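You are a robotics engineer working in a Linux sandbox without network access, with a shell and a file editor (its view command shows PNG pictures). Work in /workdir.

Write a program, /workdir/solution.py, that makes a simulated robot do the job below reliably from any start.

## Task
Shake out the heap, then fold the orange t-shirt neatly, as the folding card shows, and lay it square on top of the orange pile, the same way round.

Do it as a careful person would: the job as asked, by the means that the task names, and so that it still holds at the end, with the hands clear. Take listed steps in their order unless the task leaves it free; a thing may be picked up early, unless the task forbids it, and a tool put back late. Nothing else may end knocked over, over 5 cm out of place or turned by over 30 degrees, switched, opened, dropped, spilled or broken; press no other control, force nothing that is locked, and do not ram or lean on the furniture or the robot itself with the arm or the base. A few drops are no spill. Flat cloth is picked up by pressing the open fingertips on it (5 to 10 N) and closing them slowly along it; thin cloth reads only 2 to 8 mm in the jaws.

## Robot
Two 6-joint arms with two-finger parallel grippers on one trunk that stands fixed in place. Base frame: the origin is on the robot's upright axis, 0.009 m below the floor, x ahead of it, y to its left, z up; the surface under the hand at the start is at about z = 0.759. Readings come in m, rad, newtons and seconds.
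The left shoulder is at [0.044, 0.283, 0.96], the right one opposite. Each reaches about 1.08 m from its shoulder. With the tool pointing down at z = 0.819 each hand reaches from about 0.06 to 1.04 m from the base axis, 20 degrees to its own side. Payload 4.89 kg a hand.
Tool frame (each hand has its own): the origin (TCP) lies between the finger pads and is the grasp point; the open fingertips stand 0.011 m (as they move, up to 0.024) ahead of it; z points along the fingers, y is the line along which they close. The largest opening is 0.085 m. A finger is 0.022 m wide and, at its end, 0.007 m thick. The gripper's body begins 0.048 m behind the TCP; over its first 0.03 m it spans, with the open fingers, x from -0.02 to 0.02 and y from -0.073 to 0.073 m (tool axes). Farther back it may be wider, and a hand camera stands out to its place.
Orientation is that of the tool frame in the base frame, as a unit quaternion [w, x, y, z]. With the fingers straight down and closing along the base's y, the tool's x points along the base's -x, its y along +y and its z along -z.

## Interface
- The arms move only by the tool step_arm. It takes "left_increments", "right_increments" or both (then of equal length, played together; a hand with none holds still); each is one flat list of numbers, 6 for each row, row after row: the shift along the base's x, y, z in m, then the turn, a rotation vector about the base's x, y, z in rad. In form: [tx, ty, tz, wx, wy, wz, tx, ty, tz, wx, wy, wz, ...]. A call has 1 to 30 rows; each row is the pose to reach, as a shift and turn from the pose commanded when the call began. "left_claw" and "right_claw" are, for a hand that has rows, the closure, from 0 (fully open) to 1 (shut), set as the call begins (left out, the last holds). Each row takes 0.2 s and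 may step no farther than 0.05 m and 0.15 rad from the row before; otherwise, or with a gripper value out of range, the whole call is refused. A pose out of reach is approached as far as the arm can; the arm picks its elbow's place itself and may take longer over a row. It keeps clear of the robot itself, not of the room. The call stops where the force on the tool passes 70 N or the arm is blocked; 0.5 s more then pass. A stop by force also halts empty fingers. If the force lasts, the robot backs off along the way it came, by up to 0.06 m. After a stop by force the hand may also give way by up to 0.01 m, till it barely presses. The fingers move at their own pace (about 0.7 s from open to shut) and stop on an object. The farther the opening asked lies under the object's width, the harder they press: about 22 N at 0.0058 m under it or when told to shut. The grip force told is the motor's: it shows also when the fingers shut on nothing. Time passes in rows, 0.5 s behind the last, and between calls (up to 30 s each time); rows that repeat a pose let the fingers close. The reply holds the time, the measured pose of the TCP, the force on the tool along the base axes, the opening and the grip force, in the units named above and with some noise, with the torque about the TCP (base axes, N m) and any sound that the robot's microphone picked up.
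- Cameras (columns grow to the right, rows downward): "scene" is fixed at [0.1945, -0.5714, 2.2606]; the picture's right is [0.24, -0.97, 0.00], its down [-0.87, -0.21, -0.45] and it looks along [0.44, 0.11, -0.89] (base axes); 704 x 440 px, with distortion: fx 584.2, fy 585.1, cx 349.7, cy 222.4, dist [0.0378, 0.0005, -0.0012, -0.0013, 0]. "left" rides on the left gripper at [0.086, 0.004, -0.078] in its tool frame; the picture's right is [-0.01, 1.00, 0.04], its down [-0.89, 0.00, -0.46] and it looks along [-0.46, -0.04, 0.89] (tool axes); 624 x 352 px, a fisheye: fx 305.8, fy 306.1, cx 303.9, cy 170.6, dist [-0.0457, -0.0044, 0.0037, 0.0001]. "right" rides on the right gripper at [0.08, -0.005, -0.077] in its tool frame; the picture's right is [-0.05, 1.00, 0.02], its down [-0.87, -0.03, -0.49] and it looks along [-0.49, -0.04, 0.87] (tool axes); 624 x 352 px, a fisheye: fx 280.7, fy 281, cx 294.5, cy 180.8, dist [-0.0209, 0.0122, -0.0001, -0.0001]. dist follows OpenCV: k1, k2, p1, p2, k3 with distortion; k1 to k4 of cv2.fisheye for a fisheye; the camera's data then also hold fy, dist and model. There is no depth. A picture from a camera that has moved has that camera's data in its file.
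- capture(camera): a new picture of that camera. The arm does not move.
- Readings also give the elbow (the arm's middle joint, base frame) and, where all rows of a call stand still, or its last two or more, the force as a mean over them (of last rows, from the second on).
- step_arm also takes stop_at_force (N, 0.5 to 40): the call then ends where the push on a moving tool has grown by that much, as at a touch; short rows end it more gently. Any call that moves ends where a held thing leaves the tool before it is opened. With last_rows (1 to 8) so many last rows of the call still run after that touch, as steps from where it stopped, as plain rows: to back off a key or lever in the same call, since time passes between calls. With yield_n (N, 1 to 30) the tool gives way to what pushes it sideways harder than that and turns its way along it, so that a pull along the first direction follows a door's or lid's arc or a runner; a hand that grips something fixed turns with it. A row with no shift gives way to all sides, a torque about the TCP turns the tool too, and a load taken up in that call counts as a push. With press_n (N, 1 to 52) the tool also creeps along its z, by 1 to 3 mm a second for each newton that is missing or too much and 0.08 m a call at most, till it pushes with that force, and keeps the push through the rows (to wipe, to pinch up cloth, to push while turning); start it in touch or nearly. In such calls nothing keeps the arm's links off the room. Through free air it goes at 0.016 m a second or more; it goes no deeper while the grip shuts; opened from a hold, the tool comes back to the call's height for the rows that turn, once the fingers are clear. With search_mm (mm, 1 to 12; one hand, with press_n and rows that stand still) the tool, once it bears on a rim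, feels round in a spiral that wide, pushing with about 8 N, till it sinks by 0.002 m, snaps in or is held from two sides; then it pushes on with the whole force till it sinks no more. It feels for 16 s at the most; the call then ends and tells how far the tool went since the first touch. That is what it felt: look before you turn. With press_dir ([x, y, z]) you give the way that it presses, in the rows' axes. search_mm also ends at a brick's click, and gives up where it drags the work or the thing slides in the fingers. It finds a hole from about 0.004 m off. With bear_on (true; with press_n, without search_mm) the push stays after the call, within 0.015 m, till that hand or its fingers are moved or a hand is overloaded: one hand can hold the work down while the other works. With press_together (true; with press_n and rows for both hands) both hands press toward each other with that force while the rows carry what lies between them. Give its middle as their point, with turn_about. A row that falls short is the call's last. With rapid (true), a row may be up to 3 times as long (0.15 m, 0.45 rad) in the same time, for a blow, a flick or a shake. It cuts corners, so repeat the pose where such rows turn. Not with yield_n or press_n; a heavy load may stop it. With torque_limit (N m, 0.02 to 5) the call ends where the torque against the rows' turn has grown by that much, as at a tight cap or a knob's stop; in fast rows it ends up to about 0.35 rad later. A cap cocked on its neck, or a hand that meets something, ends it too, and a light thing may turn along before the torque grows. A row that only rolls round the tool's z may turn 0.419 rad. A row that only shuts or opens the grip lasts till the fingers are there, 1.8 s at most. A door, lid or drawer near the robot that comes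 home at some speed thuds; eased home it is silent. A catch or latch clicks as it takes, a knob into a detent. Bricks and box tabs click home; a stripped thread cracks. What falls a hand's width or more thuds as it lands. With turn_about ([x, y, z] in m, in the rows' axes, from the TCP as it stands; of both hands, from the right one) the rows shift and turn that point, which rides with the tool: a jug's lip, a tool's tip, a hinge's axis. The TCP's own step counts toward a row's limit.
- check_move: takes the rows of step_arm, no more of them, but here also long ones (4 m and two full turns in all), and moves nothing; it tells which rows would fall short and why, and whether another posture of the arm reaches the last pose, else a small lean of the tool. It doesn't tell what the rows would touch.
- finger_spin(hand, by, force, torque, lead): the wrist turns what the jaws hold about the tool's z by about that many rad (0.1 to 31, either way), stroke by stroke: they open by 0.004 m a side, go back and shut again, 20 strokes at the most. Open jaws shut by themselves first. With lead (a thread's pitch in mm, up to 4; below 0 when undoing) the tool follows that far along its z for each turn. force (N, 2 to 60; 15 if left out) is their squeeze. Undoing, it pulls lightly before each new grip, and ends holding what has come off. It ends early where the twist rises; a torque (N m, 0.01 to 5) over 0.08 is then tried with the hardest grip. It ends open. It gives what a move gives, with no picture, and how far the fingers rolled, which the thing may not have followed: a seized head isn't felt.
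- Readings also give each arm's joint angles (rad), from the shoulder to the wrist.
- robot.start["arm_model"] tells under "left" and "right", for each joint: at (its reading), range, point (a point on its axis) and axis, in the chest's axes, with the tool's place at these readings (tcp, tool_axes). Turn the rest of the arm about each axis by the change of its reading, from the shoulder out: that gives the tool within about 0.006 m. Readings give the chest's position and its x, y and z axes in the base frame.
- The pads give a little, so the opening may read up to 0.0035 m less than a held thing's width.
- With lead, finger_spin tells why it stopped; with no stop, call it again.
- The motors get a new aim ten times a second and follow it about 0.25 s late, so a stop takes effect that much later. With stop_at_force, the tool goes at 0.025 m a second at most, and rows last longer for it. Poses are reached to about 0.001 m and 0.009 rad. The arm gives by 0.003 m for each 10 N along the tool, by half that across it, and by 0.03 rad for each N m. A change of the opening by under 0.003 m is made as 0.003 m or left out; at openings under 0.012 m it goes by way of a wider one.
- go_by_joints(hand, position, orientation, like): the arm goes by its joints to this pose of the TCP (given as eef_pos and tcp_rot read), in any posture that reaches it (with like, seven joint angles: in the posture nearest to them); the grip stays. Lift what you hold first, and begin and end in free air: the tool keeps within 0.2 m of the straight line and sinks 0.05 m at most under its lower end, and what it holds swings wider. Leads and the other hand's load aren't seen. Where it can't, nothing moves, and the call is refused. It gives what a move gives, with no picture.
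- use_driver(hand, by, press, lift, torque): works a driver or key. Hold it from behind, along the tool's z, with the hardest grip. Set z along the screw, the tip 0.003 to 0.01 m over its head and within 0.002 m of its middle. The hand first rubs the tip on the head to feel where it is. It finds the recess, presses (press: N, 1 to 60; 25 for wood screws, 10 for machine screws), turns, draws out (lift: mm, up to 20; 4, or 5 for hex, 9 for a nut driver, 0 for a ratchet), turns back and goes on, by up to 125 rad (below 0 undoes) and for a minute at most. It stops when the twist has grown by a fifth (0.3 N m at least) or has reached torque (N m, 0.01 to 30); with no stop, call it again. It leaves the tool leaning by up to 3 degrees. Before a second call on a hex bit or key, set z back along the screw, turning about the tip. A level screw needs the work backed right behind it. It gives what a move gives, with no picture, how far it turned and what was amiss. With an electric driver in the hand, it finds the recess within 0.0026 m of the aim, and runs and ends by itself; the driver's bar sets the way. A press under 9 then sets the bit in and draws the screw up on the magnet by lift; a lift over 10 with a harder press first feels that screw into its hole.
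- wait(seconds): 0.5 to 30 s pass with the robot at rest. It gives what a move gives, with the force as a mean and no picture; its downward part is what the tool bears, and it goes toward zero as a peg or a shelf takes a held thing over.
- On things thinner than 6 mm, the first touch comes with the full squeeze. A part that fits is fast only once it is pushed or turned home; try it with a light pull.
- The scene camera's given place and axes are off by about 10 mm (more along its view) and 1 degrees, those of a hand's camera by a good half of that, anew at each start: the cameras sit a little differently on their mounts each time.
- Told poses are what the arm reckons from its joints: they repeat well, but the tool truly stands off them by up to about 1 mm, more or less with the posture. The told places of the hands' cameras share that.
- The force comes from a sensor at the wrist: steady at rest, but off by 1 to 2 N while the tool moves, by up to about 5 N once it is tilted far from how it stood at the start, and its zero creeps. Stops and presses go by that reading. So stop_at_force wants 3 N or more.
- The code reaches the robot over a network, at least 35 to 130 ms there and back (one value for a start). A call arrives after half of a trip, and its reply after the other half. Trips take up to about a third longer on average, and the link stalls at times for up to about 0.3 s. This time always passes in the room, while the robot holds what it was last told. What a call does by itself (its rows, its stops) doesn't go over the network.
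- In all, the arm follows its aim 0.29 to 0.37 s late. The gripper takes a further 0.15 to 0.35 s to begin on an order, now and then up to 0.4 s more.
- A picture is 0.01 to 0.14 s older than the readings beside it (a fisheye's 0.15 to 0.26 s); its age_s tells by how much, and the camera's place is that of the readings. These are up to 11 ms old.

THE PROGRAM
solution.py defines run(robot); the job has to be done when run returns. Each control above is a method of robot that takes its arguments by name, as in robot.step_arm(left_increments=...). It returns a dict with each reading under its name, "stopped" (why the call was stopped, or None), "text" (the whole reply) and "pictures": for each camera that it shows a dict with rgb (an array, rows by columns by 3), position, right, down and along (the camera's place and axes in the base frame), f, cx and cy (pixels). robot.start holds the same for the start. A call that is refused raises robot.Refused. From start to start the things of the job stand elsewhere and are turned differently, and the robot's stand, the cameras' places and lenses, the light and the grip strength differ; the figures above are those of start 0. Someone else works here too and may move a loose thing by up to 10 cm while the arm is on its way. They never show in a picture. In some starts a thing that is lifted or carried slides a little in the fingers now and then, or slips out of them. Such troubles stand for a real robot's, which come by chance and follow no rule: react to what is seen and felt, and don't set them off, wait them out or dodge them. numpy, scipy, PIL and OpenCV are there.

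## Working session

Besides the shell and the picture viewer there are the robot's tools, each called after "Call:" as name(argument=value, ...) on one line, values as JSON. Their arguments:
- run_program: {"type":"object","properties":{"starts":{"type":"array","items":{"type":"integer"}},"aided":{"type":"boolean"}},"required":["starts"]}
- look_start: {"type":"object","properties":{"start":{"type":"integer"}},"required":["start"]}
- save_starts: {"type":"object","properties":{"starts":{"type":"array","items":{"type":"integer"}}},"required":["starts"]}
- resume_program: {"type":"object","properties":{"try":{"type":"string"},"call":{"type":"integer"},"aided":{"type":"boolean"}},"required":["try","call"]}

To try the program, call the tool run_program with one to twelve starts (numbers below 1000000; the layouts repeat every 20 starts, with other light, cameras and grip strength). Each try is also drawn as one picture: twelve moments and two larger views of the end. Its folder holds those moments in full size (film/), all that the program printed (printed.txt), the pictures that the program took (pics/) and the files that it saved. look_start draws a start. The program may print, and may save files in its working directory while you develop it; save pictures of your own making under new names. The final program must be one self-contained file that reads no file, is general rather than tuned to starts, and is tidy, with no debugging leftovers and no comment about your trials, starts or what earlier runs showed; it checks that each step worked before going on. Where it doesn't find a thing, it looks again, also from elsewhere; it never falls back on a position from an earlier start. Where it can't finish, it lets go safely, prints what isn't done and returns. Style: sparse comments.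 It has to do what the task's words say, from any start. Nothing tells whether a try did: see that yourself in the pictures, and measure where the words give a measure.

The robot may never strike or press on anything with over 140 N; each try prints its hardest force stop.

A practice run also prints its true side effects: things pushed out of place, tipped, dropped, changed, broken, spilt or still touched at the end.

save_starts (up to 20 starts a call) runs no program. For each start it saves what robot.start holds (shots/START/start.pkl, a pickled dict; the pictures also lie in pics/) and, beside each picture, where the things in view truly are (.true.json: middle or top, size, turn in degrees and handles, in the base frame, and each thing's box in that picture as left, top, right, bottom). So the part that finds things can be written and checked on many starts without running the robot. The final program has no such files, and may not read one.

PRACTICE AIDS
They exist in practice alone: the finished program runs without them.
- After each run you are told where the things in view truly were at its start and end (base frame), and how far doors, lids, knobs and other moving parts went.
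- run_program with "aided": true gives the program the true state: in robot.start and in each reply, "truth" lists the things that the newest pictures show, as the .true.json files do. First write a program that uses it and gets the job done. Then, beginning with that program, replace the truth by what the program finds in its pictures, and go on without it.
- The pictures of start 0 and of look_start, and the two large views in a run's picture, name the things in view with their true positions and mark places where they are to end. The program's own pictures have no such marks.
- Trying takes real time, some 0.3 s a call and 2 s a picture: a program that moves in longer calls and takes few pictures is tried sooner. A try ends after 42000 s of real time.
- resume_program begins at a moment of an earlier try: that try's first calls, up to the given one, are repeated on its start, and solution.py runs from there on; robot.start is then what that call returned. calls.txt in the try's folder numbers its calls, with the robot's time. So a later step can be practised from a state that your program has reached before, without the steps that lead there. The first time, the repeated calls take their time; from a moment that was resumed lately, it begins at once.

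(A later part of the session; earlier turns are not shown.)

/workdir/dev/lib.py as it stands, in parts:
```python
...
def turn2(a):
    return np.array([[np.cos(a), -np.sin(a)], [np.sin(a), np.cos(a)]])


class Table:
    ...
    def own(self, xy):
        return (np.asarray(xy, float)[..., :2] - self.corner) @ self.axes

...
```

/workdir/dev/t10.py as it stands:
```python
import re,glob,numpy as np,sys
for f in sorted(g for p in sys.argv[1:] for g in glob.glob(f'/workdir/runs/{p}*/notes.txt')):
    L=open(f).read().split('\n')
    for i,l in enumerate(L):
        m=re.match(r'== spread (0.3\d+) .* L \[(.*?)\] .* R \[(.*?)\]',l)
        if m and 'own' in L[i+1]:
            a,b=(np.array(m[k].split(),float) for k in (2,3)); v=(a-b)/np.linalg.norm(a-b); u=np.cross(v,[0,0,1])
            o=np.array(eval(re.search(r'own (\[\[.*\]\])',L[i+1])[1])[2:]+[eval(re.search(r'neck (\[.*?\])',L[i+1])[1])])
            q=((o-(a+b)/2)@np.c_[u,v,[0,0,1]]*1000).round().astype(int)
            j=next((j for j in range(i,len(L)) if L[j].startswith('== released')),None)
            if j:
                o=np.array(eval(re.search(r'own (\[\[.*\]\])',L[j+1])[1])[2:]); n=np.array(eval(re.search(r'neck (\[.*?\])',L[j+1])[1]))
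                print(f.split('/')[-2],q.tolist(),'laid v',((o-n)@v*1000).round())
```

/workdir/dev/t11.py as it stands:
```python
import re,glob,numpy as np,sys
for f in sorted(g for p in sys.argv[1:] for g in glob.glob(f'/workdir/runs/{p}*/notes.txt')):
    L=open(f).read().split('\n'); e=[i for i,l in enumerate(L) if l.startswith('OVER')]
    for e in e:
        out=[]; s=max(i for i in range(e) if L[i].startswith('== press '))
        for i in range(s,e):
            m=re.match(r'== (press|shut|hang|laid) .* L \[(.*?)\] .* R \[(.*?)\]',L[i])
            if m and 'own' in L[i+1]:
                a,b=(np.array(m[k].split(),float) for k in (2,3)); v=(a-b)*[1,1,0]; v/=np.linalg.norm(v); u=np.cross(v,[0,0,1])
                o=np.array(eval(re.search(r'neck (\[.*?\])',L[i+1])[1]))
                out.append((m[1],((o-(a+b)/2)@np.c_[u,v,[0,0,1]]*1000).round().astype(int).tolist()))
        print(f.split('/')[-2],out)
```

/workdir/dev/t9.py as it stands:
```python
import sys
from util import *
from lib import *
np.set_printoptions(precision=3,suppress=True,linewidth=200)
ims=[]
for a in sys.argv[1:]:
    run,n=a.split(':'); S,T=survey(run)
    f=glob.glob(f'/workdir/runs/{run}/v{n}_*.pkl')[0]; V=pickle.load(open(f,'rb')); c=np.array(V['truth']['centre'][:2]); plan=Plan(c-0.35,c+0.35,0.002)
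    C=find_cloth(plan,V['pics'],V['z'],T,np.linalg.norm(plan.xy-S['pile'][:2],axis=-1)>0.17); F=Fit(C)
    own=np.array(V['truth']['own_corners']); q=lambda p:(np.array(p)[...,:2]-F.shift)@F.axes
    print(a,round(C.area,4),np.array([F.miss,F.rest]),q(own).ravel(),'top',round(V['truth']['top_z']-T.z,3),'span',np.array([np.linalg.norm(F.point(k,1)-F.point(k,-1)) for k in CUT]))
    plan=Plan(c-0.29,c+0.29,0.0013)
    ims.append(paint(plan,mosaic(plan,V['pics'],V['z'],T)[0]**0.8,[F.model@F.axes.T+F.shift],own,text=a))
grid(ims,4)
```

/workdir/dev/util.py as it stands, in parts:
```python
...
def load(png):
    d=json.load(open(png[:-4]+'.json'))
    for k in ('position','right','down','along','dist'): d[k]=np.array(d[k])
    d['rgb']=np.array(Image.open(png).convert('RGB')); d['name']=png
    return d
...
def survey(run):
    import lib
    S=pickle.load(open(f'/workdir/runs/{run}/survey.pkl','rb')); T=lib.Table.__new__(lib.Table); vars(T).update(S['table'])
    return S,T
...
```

```bash
cd /workdir/dev && python3 notes.py $(ls ../runs | grep ^018) | sed "s#\[{.*}\]##"; python3 show.py $(ls ../runs | grep ^018); cat util.py st3d.py; ls ../runs/018_start22
```

```text
018_start22 real 3849 v04:0.0286 (4.4/3.7) spread 0.431(3.9/3.2) v06:0.1016p1420 (2.8/2.1) spread 0.324(2.3/2.1) v08:0.1355 [FIT .013 .004] v09:0.1352 (3.9/3.7) v11:0.1067 (3.2/3.7) v13:0.0781 [STRIP [0.438 .178] .021 1.002] (3.9/2.3) (8.7/7.6) [OVER .033 .026 print .906] [VERDICT pile [0.432,-0.4,.778] -68 [[-99,-70],[99,-94],[97,94],[-98,70]] under [[13,1],[17,0]] shirt [[-87,-90],[103,-108],[120,86],[-73,91]] neck [139,-11] top 39] [VERDICT pile [0.469,-0.523,.778] -52 [[-99,-79],[96,-93],[86,93],[-82,79]] under [[7,-4],[11,-4]] shirt [[-88,-98],[102,-107],[109,87],[-83,83]] neck [131,-10] top 40] [VERDICT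 pile [0.536,-0.626,.777] -37 [[-100,-78],[94,-94],[85,94],[-80,78]] under [[6,-4],[11,-5]] shirt [[-88,-99],[108,-101],[109,87],[-82,84]] neck [130,-10] top 40] [VERDICT pile [0.537,-0.628,.777] -38 [[-100,-77],[94,-92],[89,92],[-83,77]] under [[7,-3],[10,-3]] shirt [[-87,-98],[101,-106],[113,87],[-82,84]] neck [131,-9] top 38] [VERDICT pile [0.537,-0.629,.777] -39 [[-100,-78],[94,-92],[90,92],[-84,78]] under [[6,-2],[11,-3]] shirt [[-88,-98],[108,-98],[115,86],[-82,86]] neck [131,-10] top 38] [VERDICT pile [0.537,-0.629,.777] -39 [[-100,-78],[94,-92],[90,92],[-84,78]] under [[6,-2],[10,-3]] shirt [[-88,-98],[109,-98],[114,87],[-82,86]] neck [131,-9] top 38]

018_start25 real 3592 v03:0.0285 (3.5/3.2) spread 0.427(3.5/2.9) v05:0.0987p1564 (2.6/2.9) spread 0.301(2.6/2.9) v07:0.1465 [FIT .005 .002] v08:0.1467 (3.5/3.2) v10:0.1101 (2.9/2.9) v12:0.0763 [STRIP [0.434 .174] .008 1.007] (1.6/1.9) (7.7/9.3) [OVER .030 .023 print .955] [VERDICT pile [0.549,-0.277,.78] -22 [[-99,-70],[98,-93],[102,93],[-101,70]] under [[13,2],[13,0]] shirt [[-83,-89],[119,-94],[116,98],[-84,87]] neck [133,1] top 34] [VERDICT pile [0.473,-0.432,.78] -10 [[-102,-70],[99,-80],[115,80],[-112,70]] under [[6,7],[6,6]] shirt [[-83,-90],[118,-81],[101,110],[-96,85]] neck [128,14] top 32] [VERDICT pile [0.44,-0.588,.78] 5 [[-112,70],[-102,-70],[99,-80],[115,80]] under [[6,7],[6,6]] shirt [[-95,83],[-83,-91],[118,-82],[100,108]] neck [128,12] top 32] [HOVER v26_hover 10.9] [VERDICT pile [0.44,-0.588,.78] 5 [[-112,70],[-102,-70],[99,-80],[115,80]] under [[6,7],[6,6]] shirt [[-95,83],[-83,-91],[118,-82],[100,108]] neck [128,12] top 32]

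018_start36 real 4146 v04:0.0323 [strain 3.465] (1.9/-) v06:0.0549p1552 (2.4/3.6) spread 0.488(2.4/3.6) v08:0.1017 (1.9/3.6) spread 0.321(2.4/3.6) v10:0.1381p4848 (1.6/2.9) spread 0.281(1.6/2.9) v12:0.1404 [FIT .011 .003] v13:0.1401 (2.9/2.9) v15:0.1132 (3.2/2.4) v17:0.0811 [STRIP [0.434 .187] .013 .997] (1.6/1.6) (6.5/5.6) [OVER .030 .026 print .973] [VERDICT pile [0.542,-0.33,.785] 11 [[-101,70],[-100,-70],[99,-93],[103,93]] under [[13,2],[14,1]] shirt [[-92,90],[-82,-93],[120,-98],[93,109]] neck [128,8] top 31] [HOVER v27_hover 7.4] [VERDICT pile [0.549,-0.353,.785] 20 [[-99,69],[-102,-69],[97,-93],[104,93]] under [[13,1],[14,0]] shirt [[-92,87],[-83,-94],[120,-101],[92,107]] neck [130,5] top 31] [HOVER v29_hover 7.0] [VERDICT pile [0.551,-0.356,.785] 17 [[-110,69],[-104,-69],[96,-80],[118,80]] under [[7,8],[7,7]] shirt [[-103,87],[-83,-92],[118,-87],[80,118]] neck [123,19] top 31] [HOVER v31_hover 7.5] [VERDICT pile [0.551,-0.356,.785] 17 [[-110,69],[-104,-69],[96,-80],[118,80]] under [[7,8],[7,7]] shirt [[-103,87],[-84,-93],[118,-87],[80,118]] neck [123,19] top 31] [HOVER v33_hover 6.7] [VERDICT pile [0.551,-0.357,.785] 17 [[-110,69],[-104,-69],[96,-80],[118,80]] under [[7,7],[7,7]] shirt [[-103,87],[-84,-93],[118,-87],[79,118]] neck [123,19] top 31] [HOVER v35_hover 7.0] [VERDICT pile [0.551,-0.357,.785] 17 [[-110,70],[-105,-70],[96,-80],[119,80]] under [[7,8],[8,7]] shirt [[-104,86],[-84,-93],[118,-87],[79,117]] neck [123,19] top 31]

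018_start38 real 3801 v04:0.0288 (2.0/2.3) spread 0.431(2.0/2.0) v06:0.0969p1128 (2.0/2.0) spread 0.309(2.0/2.0) v08:0.1466 [FIT .005 .002] v09:0.1469 (2.3/2.3) v11:0.1115 (2.3/2.3) v13:0.0772 [STRIP [0.428 .18 ] .007 1.002] (3.3/2.6) (5.6/5.3) [OVER .032 .024 print .986] [VERDICT pile [0.472,-0.365,.783] -66 [[-101,-70],[98,-93],[102,93],[-99,70]] under [[13,2],[15,1]] shirt [[-81,-85],[123,-85],[108,108],[-81,93]] neck [129,3] top 29] [VERDICT pile [0.534,-0.552,.783] -56 [[-102,-78],[95,-94],[88,94],[-81,78]] under [[6,-4],[8,-4]] shirt [[-84,-95],[120,-84],[95,108],[-93,84]] neck [120,4] top 29] [VERDICT pile [0.613,-0.719,.783] -46 [[-103,-78],[94,-93],[88,93],[-79,78]] under [[6,-4],[7,-4]] shirt [[-84,-95],[119,-85],[96,108],[-91,85]] neck [121,4] top 29] [VERDICT pile [0.613,-0.722,.783] -48 [[-103,-78],[95,-92],[91,92],[-83,78]] under [[6,-3],[8,-4]] shirt [[-84,-94],[119,-85],[100,106],[-89,89]] neck [123,2] top 29] [VERDICT pile [0.613,-0.724,.783] -49 [[-103,-78],[95,-91],[91,91],[-83,78]] under [[6,-3],[7,-3]] shirt [[-84,-93],[119,-85],[101,106],[-89,89]] neck [123,2] top 29] [VERDICT pile [0.613,-0.724,.783] -49 [[-103,-78],[95,-91],[91,91],[-84,78]] under [[6,-3],[8,-3]] shirt [[-84,-93],[119,-85],[102,105],[-88,90]] neck [124,2] top 29]

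018_start47 real 3671 v04:0.0303 (2.0/2.8) spread 0.459(2.0/2.8) v06:0.106p1584 (2.5/2.5) spread 0.301(2.5/2.5) v08:0.1458 [FIT .005 .003] v09:0.1448 (2.8/4.5) v11:0.1112 (1.7/2.8) v13:0.0792 [STRIP [0.429 .185] .006 .998] (2.5/2.8) [strain 1.698] (6.7/7.6) [OVER .029 .023 print 1.159] [VERDICT pile [0.571,-0.284,.768] -4 [[-100,-70],[100,-93],[102,93],[-101,70]] under [[12,2],[13,0]] shirt [[-86,94],[-87,-87],[130,-75],[113,101]] neck [131,2] top 31] [VERDICT pile [0.549,-0.484,.768] 10 [[-112,70],[-103,-70],[100,-79],[116,79]] under [[6,7],[5,6]] shirt [[-99,91],[-88,-89],[128,-63],[92,115]] neck [124,14] top 31] [VERDICT pile [0.572,-0.67,.768] 25 [[-112,70],[-103,-70],[100,-80],[115,80]] under [[6,8],[6,7]] shirt [[-99,91],[-87,-90],[128,-65],[93,115]] neck [125,14] top 31] [VERDICT pile [0.573,-0.674,.768] 25 [[-112,70],[-103,-70],[100,-80],[115,80]] under [[5,7],[6,7]] shirt [[-99,90],[-87,-90],[128,-65],[99,109]] neck [125,14] top 31] [VERDICT pile [0.574,-0.675,.768] 25 [[-112,70],[-102,-70],[100,-80],[115,80]] under [[6,7],[6,6]] shirt [[-98,90],[-87,-91],[128,-64],[98,108]] neck [125,13] top 31] [VERDICT pile [0.574,-0.675,.768] 25 [[-112,70],[-103,-70],[100,-80],[115,80]] under [[6,7],[6,6]] shirt [[-99,89],[-87,-90],[129,-65],[99,108]] neck [125,13] top 31]

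018_start54 real 3641 v04:0.0288 (3.1/2.9) spread 0.438(3.1/2.4) released(-/-)['left hand out of reach, approached as far as the arm can: row 3 (row 3: the arm would meet the other arm; short by 0.013 m and 0.017 rad)', 'right hand out of reach, approached as far as the arm can v06:0.097p1420 (3.1/3.1) spread 0.302(1.9/3.1) v08:0.1365 [FIT .010 .004] v09:0.1364 (3.6/3.1) v11:0.1065 (2.4/2.4) v13:0.0811 [STRIP [0.432 .188] .008 .995] (1.7/1.9) (6.5/6.5) [OVER .034 .021 print .921] [VERDICT pile [0.51,-0.355,.775] -17 [[-102,-70],[97,-80],[115,80],[-110,70]] under [[5,9],[6,7]] shirt [[-87,-91],[111,-75],[93,115],[-99,100]] neck [120,9] top 34] [VERDICT pile [0.461,-0.58,.775] 10 [[-112,70],[-103,-70],[99,-80],[116,80]] under [[5,8],[6,6]] shirt [[-100,96],[-87,-93],[119,-70],[90,108]] neck [121,7] top 35] [HOVER v27_hover 16.8] [VERDICT pile [0.461,-0.58,.775] 10 [[-112,70],[-103,-70],[99,-80],[116,80]] under [[5,8],[6,6]] shirt [[-100,96],[-87,-93],[119,-70],[90,108]] neck [121,7] top 35] [HOVER v29_hover 15.5] [VERDICT pile [0.461,-0.58,.775] 10 [[-112,70],[-103,-70],[99,-80],[116,80]] under [[5,8],[6,6]] shirt [[-100,96],[-87,-93],[119,-70],[90,108]] neck [121,7] top 35] [HOVER v31_hover 15.0] [VERDICT pile [0.461,-0.58,.775] 10 [[-112,70],[-103,-70],[99,-80],[116,80]] under [[5,8],[6,6]] shirt [[-100,96],[-87,-93],[119,-70],[90,108]] neck [121,7] top 35] [HOVER v33_hover 16.8] [VERDICT pile [0.461,-0.58,.775] 10 [[-112,70],[-103,-70],[99,-80],[116,80]] under [[5,8],[6,6]] shirt [[-100,96],[-87,-93],[119,-70],[90,108]] neck [121,7] top 35]

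import json, glob, os
import numpy as np
from PIL import Image
def load(png):
    d=json.load(open(png[:-4]+'.json'))
    for k in ('position','right','down','along','dist'): d[k]=np.array(d[k])
    d['rgb']=np.array(Image.open(png).convert('RGB')); d['name']=png
    return d
def pics(run, cam=''):
    return [load(f) for f in sorted(glob.glob(f'/workdir/runs/{run}/pics/*{cam}.png'))]
def grid(ims, cols, out='/workdir/pics/a.png'):
    ims=[np.dstack([i]*3) if i.ndim==2 else i for i in ims]
    h=max(i.shape[0] for i in ims); w=max(i.shape[1] for i in ims)
    W=np.zeros((h*((len(ims)+cols-1)//cols),w*cols,3),np.uint8)
    for k,i in enumerate(ims): W[h*(k//cols):h*(k//cols)+i.shape[0],w*(k%cols):w*(k%cols)+i.shape[1]]=i
    Image.fromarray(W).save(out)
import pickle
def withtool(P, s, width=0.085):
    from lib import cam_axes, Rot
    st=pickle.load(open(f'/workdir/shots/{s}/start.pkl','rb'))
    for p in P:
        h=p['name'].split('_')[-1][:-4]; p['camera']=h
        if h=='scene': continue
        w,x,y,z=st[h+'_tcp_rot']; R0=Rot.from_quat([x,y,z,w]).as_matrix(); q=st['pictures'][h]
        mp,mR=R0.T@(q['position']-np.array(st[h+'_eef_pos'])),R0.T@cam_axes(q).T
        R=cam_axes(p).T@mR.T
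        p['tool']=(p['position']-R@mp,R,width)
    return P
def survey(run):
    import lib
    S=pickle.load(open(f'/workdir/runs/{run}/survey.pkl','rb')); T=lib.Table.__new__(lib.Table); vars(T).update(S['table'])
    return S,T
def paint(plan,colour,lines=(),points=(),text=''):
    import cv2
    im = np.ascontiguousarray(np.clip(colour * 225, 0, 255).astype(np.uint8))
    for k, l in enumerate(lines):
        cv2.polylines(im, [np.round(plan.pixel(l) * 16).astype(np.int32)], True, [(0, 0, 255), (0, 160, 0), (200, 0, 200)][k % 3], 1, cv2.LINE_AA, 4)
    for p in points: cv2.circle(im, tuple(int(v) for v in plan.pixel(p[:2])), 3, (0, 0, 0), -1)
    for k,t in enumerate(text.split('\n')): cv2.putText(im,t,(3,13+14*k),0,0.42,(200,0,0),1,cv2.LINE_AA)
    return im
"""st3d.py files... : height maps by plane sweep"""
import sys
from util import *
from lib import *
def sweep(plan,pics,zs,win=9):
    cost=[]
    G=[]
    for p in pics:
        g=np.log(p['rgb'].astype(np.float32).sum(-1)+10); g=cv2.GaussianBlur(g,(0,0),0.7)-cv2.GaussianBlur(g,(0,0),2.5)
        g=g/np.sqrt(cv2.GaussianBlur(g*g,(0,0),4)+1e-6); G.append(g)
    for z in zs:
        I=[];M=[]
        for p,g in zip(pics,G):
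            uv=project(p,np.dstack([plan.xy,np.full(plan.shape,z)])).astype(np.float32)
            m=cv2.remap(usable(p),uv[...,0],uv[...,1],cv2.INTER_LINEAR)>2
            I.append(cv2.remap(g,uv[...,0],uv[...,1],cv2.INTER_LINEAR)*m); M.append(m)
        I=np.array(I); n=np.sum(M,0)
        c=(I.sum(0)**2-(I**2).sum(0))/np.maximum(n*(n-1),1)
        cost.append(cv2.GaussianBlur(c,(0,0),0.005/plan.res))
    cost=ndimage.gaussian_filter1d(np.array(cost),0.7,axis=0)
    return zs[cost.argmax(0)],cost.max(0)
def render(f,px=300):
    V=pickle.load(open(f,'rb')); S,T=survey(f.split('/')[-2]); placed='placed' in f
    c=S['pile'][:2] if placed else np.array(V['truth']['corners'])[:,:2].mean(0)
    plan=Plan(c-0.16,c+0.16,0.32/px); z0=T.z+(0.038 if placed else 0)
    Z,Q=sweep(plan,V['pics'],np.arange(T.z-0.002,z0+0.07,0.002))
    rgb,w=plan.draw(V["pics"][0],z0+0.008); rgb=np.clip(rgb*1.2,0,255).astype(np.uint8)
    hm=cv2.applyColorMap(np.clip((Z-z0)/0.05*255,0,255).astype(np.uint8),cv2.COLORMAP_TURBO)[...,::-1].copy(); hm[Q<0.17]=0
    for i in range(px//12,px,px//8):
        for j in range(px//12,px,px//8):
            if Q[i,j]>0.17: cv2.putText(hm,'%d'%round(1000*(Z[i,j]-z0)),(j-7,i+4),0,0.36,(0,0,0),1)
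    cv2.putText(rgb,f.split('/')[-2]+' '+f.split('/')[-1][:-4]+' top %d'%(1000*(V['truth']['top_z']-z0)),(3,12),0,0.38,(0,0,255),1)
    return rgb,hm
if __name__=='__main__':
    grid([im for f in sys.argv[1:] for im in render(f)],6)
calls.txt
film
film.png
notes.txt
pics
printed.txt
solution.py
survey.pkl
v01_box.pkl
v02_box.pkl
v03_box.pkl
v04_view.pkl
v05_hover.jpg
v06_view.pkl
v07_hover.jpg
v08_view.pkl
v09_view.pkl
v10_hover.jpg
v11_view.pkl
v12_hover.jpg
v13_view.pkl
v14_hover.jpg
v15_box.pkl
v16_box.pkl
v17_hover.jpg
v18_hover.jpg
v19_box.pkl
v20_box.pkl
v21_hover.jpg
v22_box.pkl
v23_hover.jpg
v24_box.pkl
v25_hover.jpg
v26_box.pkl
v27_box.pkl
v28_hover.jpg
v29_box.pkl
v30_hover.jpg
v31_box.pkl
v32_hover.jpg
v33_box.pkl
v34_placed.pkl
v35_side_right.jpg
```

View /workdir/pics/a.png

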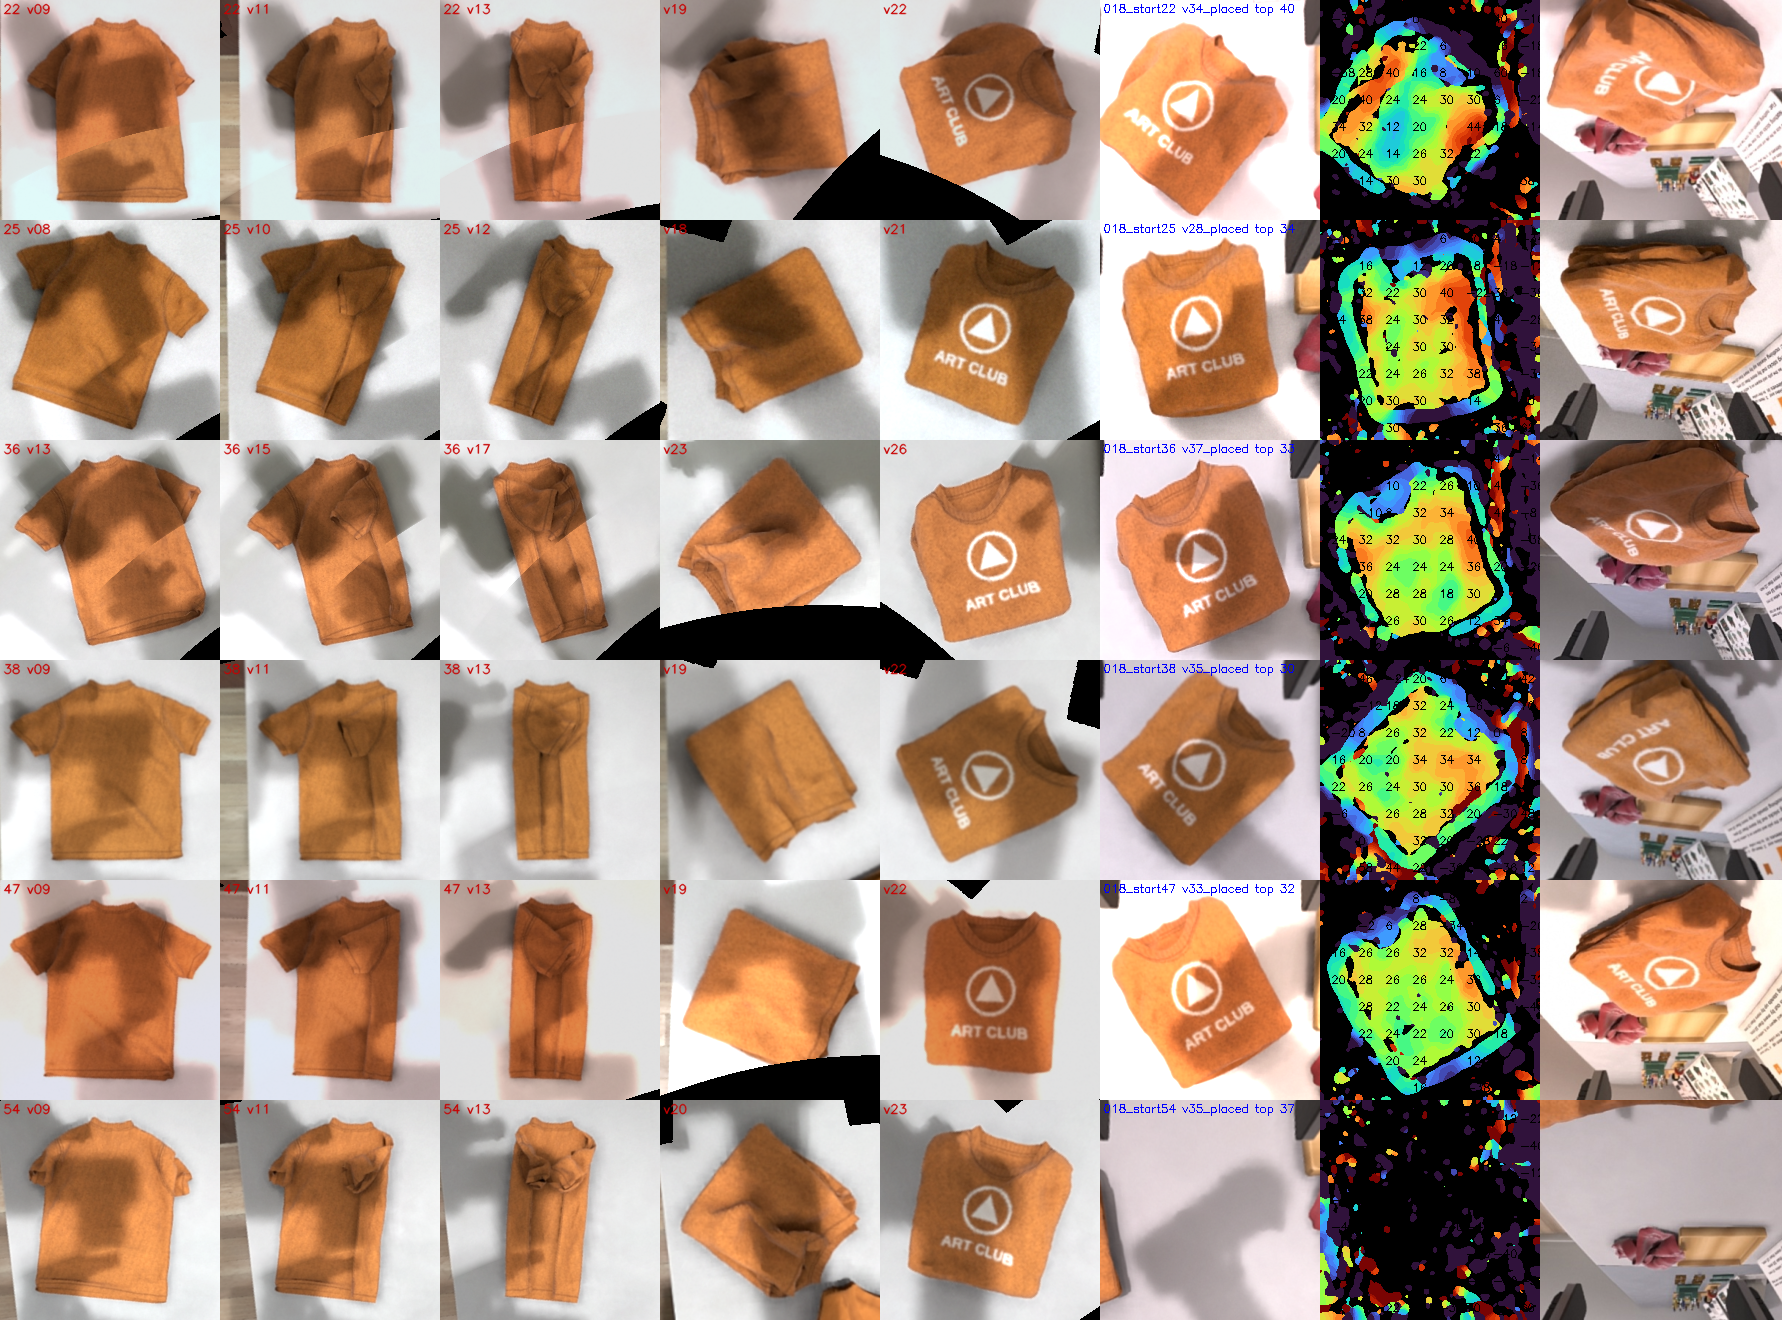

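```bash
cd /workdir/dev && python3 t10.py 009 018 019; python3 t11.py 017 018 019; python3 t9.py 018_start22:08 018_start54:08 018_start36:12 018_start38:08; nproc; free -g
```

```text
009_start21 [[19, 174, -339], [19, -163, -346], [16, 9, -410]] laid v [ 145. -183.]
009_start23 [[3, 169, -340], [41, -146, -342], [17, 23, -414]] laid v [ 152. -226.]
009_start32 [[14, 201, -304], [17, -175, -315], [20, 11, -396]] laid v [ 163. -188.]
009_start34 [[44, 160, -318], [7, -183, -318], [17, 6, -389]] laid v [ 198. -192.]
018_start22 [[15, 158, -342], [15, -161, -347], [19, 6, -417]] laid v [ 202. -181.]
018_start25 [[26, 190, -326], [16, -204, -331], [7, 9, -407]] laid v [ 221. -238.]
018_start36 [[-43, 186, -196], [1, -170, -3], [8, 119, 9]] laid v [  65. -267.]
018_start38 [[29, 169, -336], [16, -199, -332], [19, 13, -401]] laid v [ 228. -234.]
018_start47 [[13, 196, -334], [4, -214, -328], [16, 4, -406]] laid v [ 230. -235.]
018_start54 [[36, 168, -327], [31, -167, -338], [9, 7, -405]] laid v [ 181. -186.]
019_start22 [[9, 184, -337], [8, -178, -328], [11, -3, -412]] laid v [ 193. -183.]
019_start22 [[-28, 160, -332], [-29, -176, -326], [-1, 4, -406]] laid v [ 146. -149.]
019_start22 [[-5, 179, -330], [-9, -171, -321], [-3, 22, -399]] laid v [ 136. -191.]
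019_start22 [[-6, 162, -325], [-2, -164, -332], [3, 17, -399]] laid v [ 149. -179.]
019_start28 [[8, 196, -327], [-11, -208, -323], [18, -6, -411]] laid v [ 226. -173.]
019_start35 [[43, 173, -334], [19, -194, -324], [12, 8, -402]] laid v [ 167. -216.]
019_start35 [[-10, 150, -336], [29, -127, -348], [23, 39, -415]] laid v [ 123. -162.]
019_start35 [[-35, 147, -334], [43, -108, -346], [25, 40, -407]] laid v [ 107. -157.]
019_start36 [[8, 201, -329], [2, -192, -339], [16, 11, -406]] laid v [ 161. -213.]
019_start37 [[8, 202, -313], [11, -207, -325], [7, 0, -401]] laid v [ 214. -221.]
019_start54 [[28, 161, -334], [7, -191, -334], [5, -1, -406]] laid v [ 225. -139.]
019_start54 [[-30, 166, -334], [-20, -169, -338], [-8, 7, -402]] laid v [ 147. -171.]
019_start54 [[-11, 174, -333], [-3, -172, -340], [14, 21, -397]] laid v [ 145. -185.]
017_start21 [('press', [-177, -8, -3]), ('shut', [-165, -1, -6]), ('laid', [175, 9, -3])]
018_start22 [('press', [-198, -11, -1]), ('shut', [-190, -11, -4]), ('laid', [205, -12, -26])]
018_start25 [('press', [-195, -1, -2]), ('shut', [-188, -2, -6]), ('laid', [199, -4, -13])]
018_start36 [('press', [-196, 3, -1]), ('shut', [-189, 7, -5]), ('laid', [192, 9, -13])]
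018_start38 [('press', [-191, -11, -2]), ('shut', [-184, -11, -7]), ('laid', [194, -2, -12])]
018_start47 [('press', [-195, -9, -4]), ('shut', [-187, -4, -5]), ('laid', [197, 0, -10])]
018_start54 [('press', [-193, -14, -2]), ('shut', [-190, -6, -7]), ('laid', [196, -4, -12])]
019_start36 [('press', [-201, -3, 0]), ('shut', [-194, -5, -4]), ('hang', [19, -21, -213]), ('laid', [209, -20, -13])]
019_start37 [('press', [-214, -9, -3]), ('shut', [-208, -4, -7]), ('hang', [14, 16, -236]), ('laid', [232, 21, -25])]
018_start22:08 0.1355 [0.013 0.004] [ 0.007 -0.164  0.001  0.153  0.297  0.209  0.29  -0.174] top 0.025 span [0.314 0.294 0.345 0.409 0.258 0.097]
018_start54:08 0.1365 [0.01  0.004] [-0.002 -0.156  0.007  0.16   0.282  0.182  0.298 -0.185] top 0.037 span [0.319 0.312 0.366 0.406 0.259 0.095]
018_start36:12 0.1404 [0.012 0.004] [ 0.012 -0.122  0.009  0.143  0.338  0.224  0.292 -0.216] top 0.033 span [0.299 0.301 0.362 0.461 0.269 0.093]
018_start38:08 0.1467 [0.006 0.003] [-0.001 -0.162 -0.004  0.154  0.331  0.233  0.333 -0.229] top 0.021 span [0.314 0.32  0.383 0.489 0.278 0.1  ]
2
               total        used        free      shared  buff/cache   available
Mem:               3           0           3           0           0           3
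Swap:              0           0           0
```

View /workdir/pics/a.png

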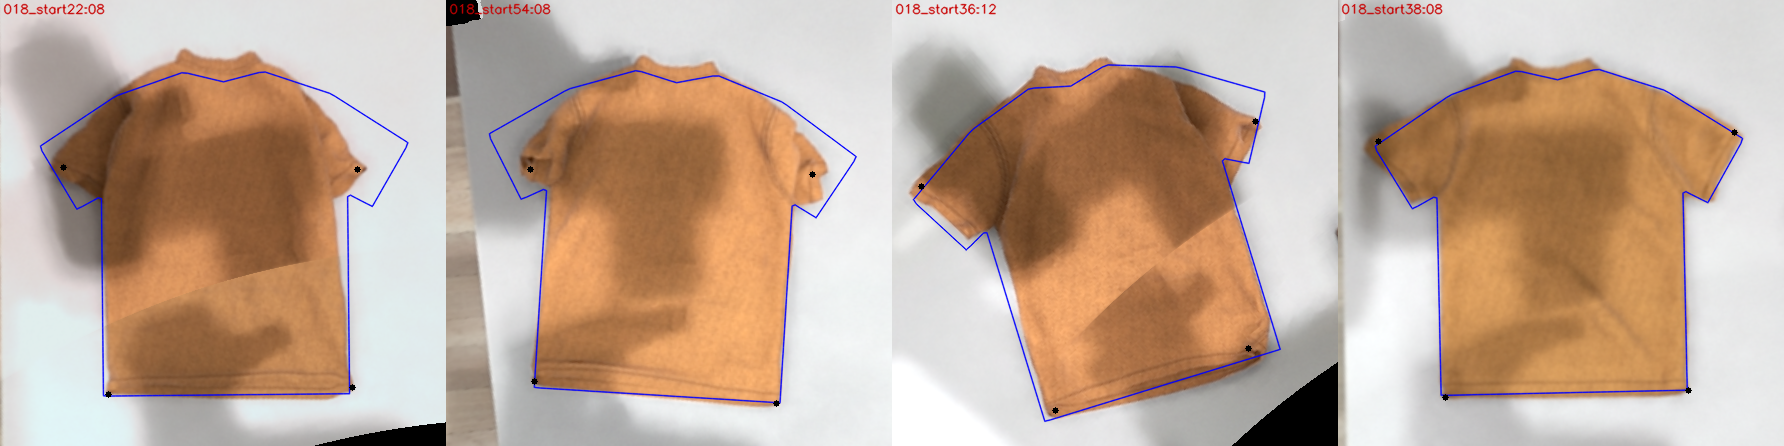

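```bash
cd /workdir/dev && python3 notes.py $(ls ../runs | grep ^019) | cut -c1-620; python3 t9.py 019_start22:08 019_start22:10 019_start54:08 019_start54:10 019_start28:08 019_start28:10 019_start37:08 019_start37:10 2>&1 | tail -12
```

```text
019_start22 real 4366 v04:0.0287 [FIT .034 .319 .445] (3.9/3.2) spread 0.501(3.7/3.2) v06:0.1032p1596 [FIT .024 .316 .484] (2.8/2.8) spread 0.316(2.3/2.8) v08:0.136 [FIT .012 .315 .414] (3.2/2.3) spread 0.496(3.2/2.3) v10:0.1216 [FIT .017 .313 .506] (3.7/3.2) spread 0.306(3.7/3.2) v12:0.1398 [FIT .008 .323 .428] (2.3/3.2) spread 0.421(2.1/3.2) v14:0.1307 [FIT .013 .320 .461] (3.7/4.4) spread 0.325(3.7/4.4) v16:0.1411 [FIT .008 .325 .435] (2.1/3.2) spread 0.419(2.1/3.2) v18:0.1318 [FIT .011 .323 .465] (4.4/3.7) spread 0.320(3.7/3.7) v20:0.1442 [FIT .007 .330 .441]

019_start28 real 4532 v04:0.0315 [FIT .034 .263 .468] (2.4/2.4) spread 0.489(2.4/2.0) v06:0.1037p1208 [FIT .023 .305 .485] (1.5/1.5) spread 0.307(1.3/1.5) v08:0.1439 [FIT .007 .320 .472] v09:0.1421 (2.0/2.8) v11:0.1095 (1.5/2.0) v13:0.0749 [STRIP [0.433 .172] .004 1.002] (2.0/2.4) [PACKET [0.207 .178] .010 1.011] [PACKET [0.21  .178] .009 .917] [TROUBLE e "solution.py",line 1515,in again     return step(*args)   File "solution.py",line 1448,in stack     self.see_packet()     ~~~~~~~~~~~~~~~^^   File "solution.py",line 1428,in see_packet     raise Trouble("the t-shirt is not folded neatly") <run_path>.Trouble: the

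019_start35 real 4712 v04:0.0319 [FIT .034 .311 .393] [strain 2.871] v06:0.0338 [FIT .033 .283 .469] (3.2/2.3) spread 0.457(2.9/2.3) v08:0.0991p1348 [FIT .025 .307 .468] (2.0/3.2) spread 0.307(2.0/3.2) v10:0.1403 [FIT .009 .317 .420] (2.9/3.6) spread 0.430(2.9/3.2) v12:0.129 [FIT .012 .313 .476] v13:0.1296 (3.2/2.9) v15:0.097 (2.0/2.0) v17:0.0725 [STRIP [0.387 .187] .013 1.001] [TROUBLE es[:,0]))                   ~~~~~^^^^^^^^^^^^^^^^^^^^^^^^^^^^^^^^^^^^^^^^   File "solution.py",line 1515,in again     return step(*args)   File "solution.py",line 1415,in fold_hem     raise Trouble("the sides are not folded in squ

019_start36 real 3863 v04:0.0319 [FIT .033 .262 .469] [strain 3.272] v06:0.0322 [FIT .034 .290 .405] (2.9/1.9) spread 0.492(2.9/1.6) v08:0.1033p1148 [FIT .023 .305 .499] (1.9/2.4) spread 0.301(1.9/2.4) v10:0.1355 [FIT .010 .317 .412] (2.4/1.9) spread 0.450(2.4/1.9) v12:0.1358 [FIT .008 .317 .484] v13:0.1363 (2.9/2.9) v15:0.1024 (2.4/1.9) v17:0.0742 [STRIP [0.409 .182] .015 .998] (2.9/2.4) [PACKET [0.211 .187] .014 .973] [PACKET [0.219 .178] .006 .925] (5.6/6.0) [OVER [-21. -22.] [21.  4.] [0.244 .194] print .952] [VERDICT [-125,-85] [-109,88] [96,-108] [111,69] neck [113,-20] top 30 seen [-3,3]] [PUSHED home [13,

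019_start37 real 4255 v04:0.0313 [FIT .033 .261 .469] (3.2/3.2) spread 0.499(3.2/3.2) v06:0.1016p1276 [FIT .024 .308 .488] (2.4/2.7) spread 0.309(2.4/2.7) v08:0.1438 [FIT .006 .316 .464] (3.2/2.0) spread 0.480(3.2/2.0) v10:0.1328 [FIT .011 .313 .500] v11:0.1329 (2.4/3.6) v13:0.1007 (2.4/2.0) v15:0.0732 [STRIP [0.405 .179] .007 1.009] (2.0/2.0) [PACKET [0.225 .179] .011 1.000] [PACKET [0.231 .179] .012 .997] [strain 1.026] (6.0/4.4) [OVER [-18.  -5.] [35. 33.] [0.263 .193] print .961] [VERDICT [-118,-77] [-119,90] [134,-50] [120,105] neck [128,27] top 31 seen [-4,4]] [PUSHED home [1,-195] -0.42 neck [130,16]] [PUS

019_start54 real 4440 v04:0.0285 [FIT .034 .308 .406] (4.1/3.6) spread 0.435(4.1/3.1) v06:0.0976p1348 [FIT .025 .311 .436] (2.4/3.1) spread 0.312(2.4/3.1) v08:0.1369 [FIT .010 .320 .434] (3.6/2.4) spread 0.466(3.6/2.4) v10:0.1185 [FIT .018 .319 .474] (3.6/4.1) spread 0.313(3.1/4.1) v12:0.1411 [FIT .008 .324 .419] (2.9/3.1) spread 0.415(2.4/3.1) v14:0.1262 [FIT .014 .321 .447] (3.1/3.6) spread 0.316(3.1/3.6) v16:0.142 [FIT .007 .327 .433] (1.9/2.9) spread 0.414(1.9/2.4) v18:0.1332 [FIT .009 .320 .464] (3.6/3.1) spread 0.431(3.6/2.9) v20:0.133 [FIT .010 .320 .471]

019_start22:08 0.1361 [0.012 0.005] [ 0.008 -0.162  0.004  0.151  0.291  0.194  0.298 -0.182] top 0.032 span [0.316 0.303 0.361 0.414 0.261 0.096]
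019_start22:10 0.1216 [0.018 0.004] [ 0.033 -0.158  0.036  0.153  0.308  0.23   0.31  -0.243] top 0.031 span [0.315 0.324 0.395 0.507 0.262 0.099]
019_start54:08 0.1369 [0.01  0.004] [-0.003 -0.16   0.005  0.159  0.321  0.222  0.278 -0.141] top 0.028 span [0.321 0.309 0.369 0.435 0.25  0.1  ]
019_start54:10 0.1183 [0.019 0.004] [ 0.037 -0.159  0.044  0.16   0.325  0.239  0.288 -0.192] top 0.028 span [0.319 0.321 0.385 0.473 0.254 0.1  ]
019_start28:08 0.1439 [0.007 0.004] [ 0.001 -0.162 -0.003  0.155  0.322  0.223  0.28  -0.177] top 0.028 span [0.321 0.318 0.381 0.473 0.271 0.101]
Traceback (most recent call last):
  File "/workdir/dev/t9.py", line 8, in <module>
    f=glob.glob(f'/workdir/runs/{run}/v{n}_*.pkl')[0]; V=pickle.load(open(f,'rb')); c=np.array(V['truth']['centre'][:2]); plan=Plan(c-0.35,c+0.35,0.002)
      ~~~~~~~~~~~~~~~~~~~~~~~~~~~~~~~~~~~~~~~~~~~~^^^
IndexError: list index out of range
```

View /workdir/pics/a.png

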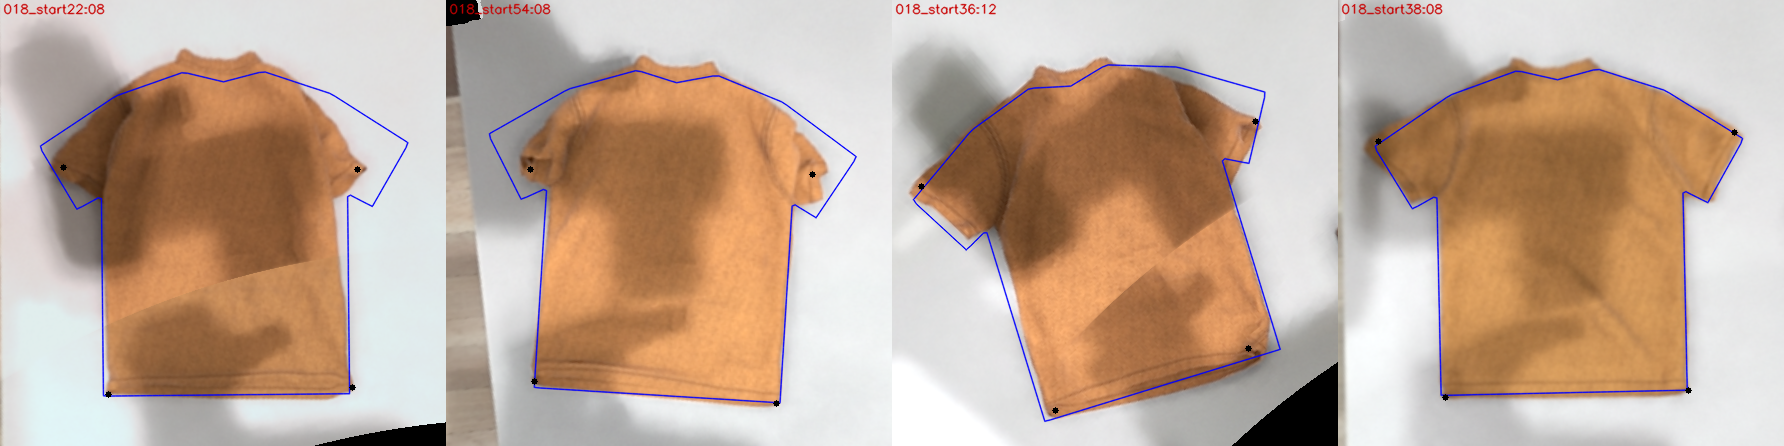

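```bash
cd /workdir/dev && python3 t9.py 019_start22:08 019_start54:08 019_start36:10 019_start37:08 019_start22:10 019_start54:10 019_start36:12 019_start37:10 2>&1 | tail -3
```

```text
019_start54:10 0.1183 [0.019 0.004] [ 0.037 -0.159  0.044  0.16   0.325  0.239  0.288 -0.192] top 0.028 span [0.319 0.321 0.385 0.473 0.254 0.1  ]
019_start36:12 0.1358 [0.009 0.004] [ 0.014 -0.161  0.014  0.152  0.297  0.228  0.3   -0.215] top 0.025 span [0.318 0.327 0.394 0.485 0.268 0.1  ]
019_start37:10 0.1327 [0.012 0.003] [ 0.025 -0.156  0.027  0.157  0.311  0.223  0.315 -0.243] top 0.031 span [0.313 0.329 0.396 0.5   0.268 0.102]
```

View /workdir/pics/a.png

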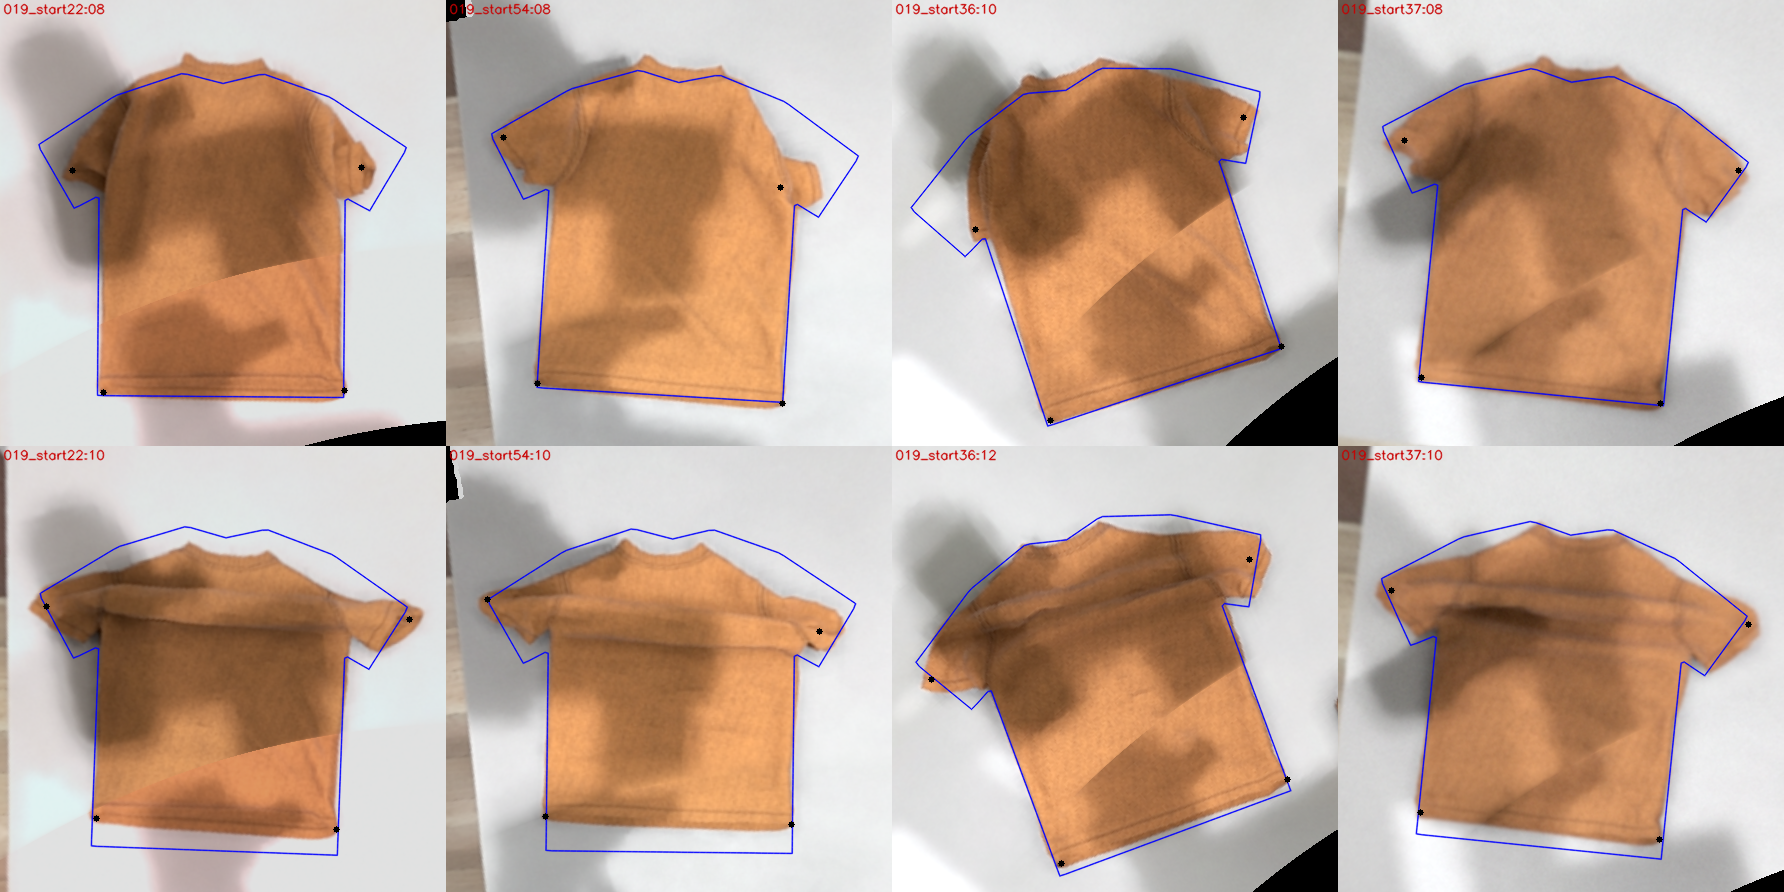

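```bash
cd /workdir/dev && python3 - <<'E'
from util import *
from lib import *
import re
np.set_printoptions(precision=3,suppress=True,linewidth=200)
for d in sorted(glob.glob('/workdir/runs/01[89]*')+glob.glob('/workdir/runs/009*')):
    run=d.split('/')[-1]; S,T=survey(run)
    l=[l for l in open(d+'/notes.txt') if l.startswith('BED 1')]
    if not l: continue
    m=re.search(r'\[(.*?)\] (\S+)',l[0]); o=np.array(m[1].split(),float); a=float(m[2])
    k=int(run.split('start')[1])%20
    tr=json.load(open(glob.glob(f'/workdir/shots/{k}/pics/*scene*.true.json')[0]))
    tr=tr if isinstance(tr,list) else tr.get('things',tr)
    out=[]
    for t in tr:
        c=np.array(t.get('centre',t.get('middle',t.get('top',[0,0,0])))[:2]); q=(c-o)@turn2(a)
        if abs(q[1])<0.42 and 0.4<q[0]<0.9 and 't-shirt' not in t['name']: out.append((t['name'][:14],q.round(2).tolist(),np.round(t.get('size',[0]),2).tolist()))
    print(run,o,round(a,2),'own',T.own(o),'depth',round(T.depth,2),out)
E
ls ../runs/019_start37/film
```

```text
018_start22 [ 0.386 -0.2  ] 0.0 own [ 0.17 -0.28] depth 0.81 []
018_start25 [ 0.391 -0.032] -0.35 own [ 0.183 -0.208] depth 0.8 [('light switch r', [0.57, 0.19], [0])]
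018_start36 [ 0.4   -0.018] 0.26 own [ 0.173 -0.397] depth 0.8 []
018_start38 [ 0.387 -0.301] 0.02 own [ 0.09 -0.28] depth 0.8 []
018_start47 [ 0.363 -0.205] -0.03 own [ 0.09 -0.28] depth 0.8 []
018_start54 [ 0.347 -0.305] -0.07 own [ 0.133 -0.204] depth 0.78 []
019_start22 [ 0.386 -0.2  ] 0.0 own [ 0.17 -0.28] depth 0.81 []
019_start28 [ 0.387 -0.016] 0.35 own [ 0.183 -0.392] depth 0.8 []
019_start35 [ 0.412 -0.009] 0.28 own [ 0.173 -0.396] depth 0.8 []
019_start36 [ 0.401 -0.022] 0.26 own [ 0.174 -0.397] depth 0.81 []
019_start37 [ 0.358 -0.134] -0.1 own [ 0.09 -0.28] depth 0.8 []
019_start54 [ 0.347 -0.305] -0.07 own [ 0.133 -0.204] depth 0.78 []
00_0s.png
01_19s.png
02_43s.png
03_63s.png
04_91s.png
05_119s.png
06_141s.png
07_180s.png
08_215s.png
09_259s.png
10_324s.png
11_370s.png
```

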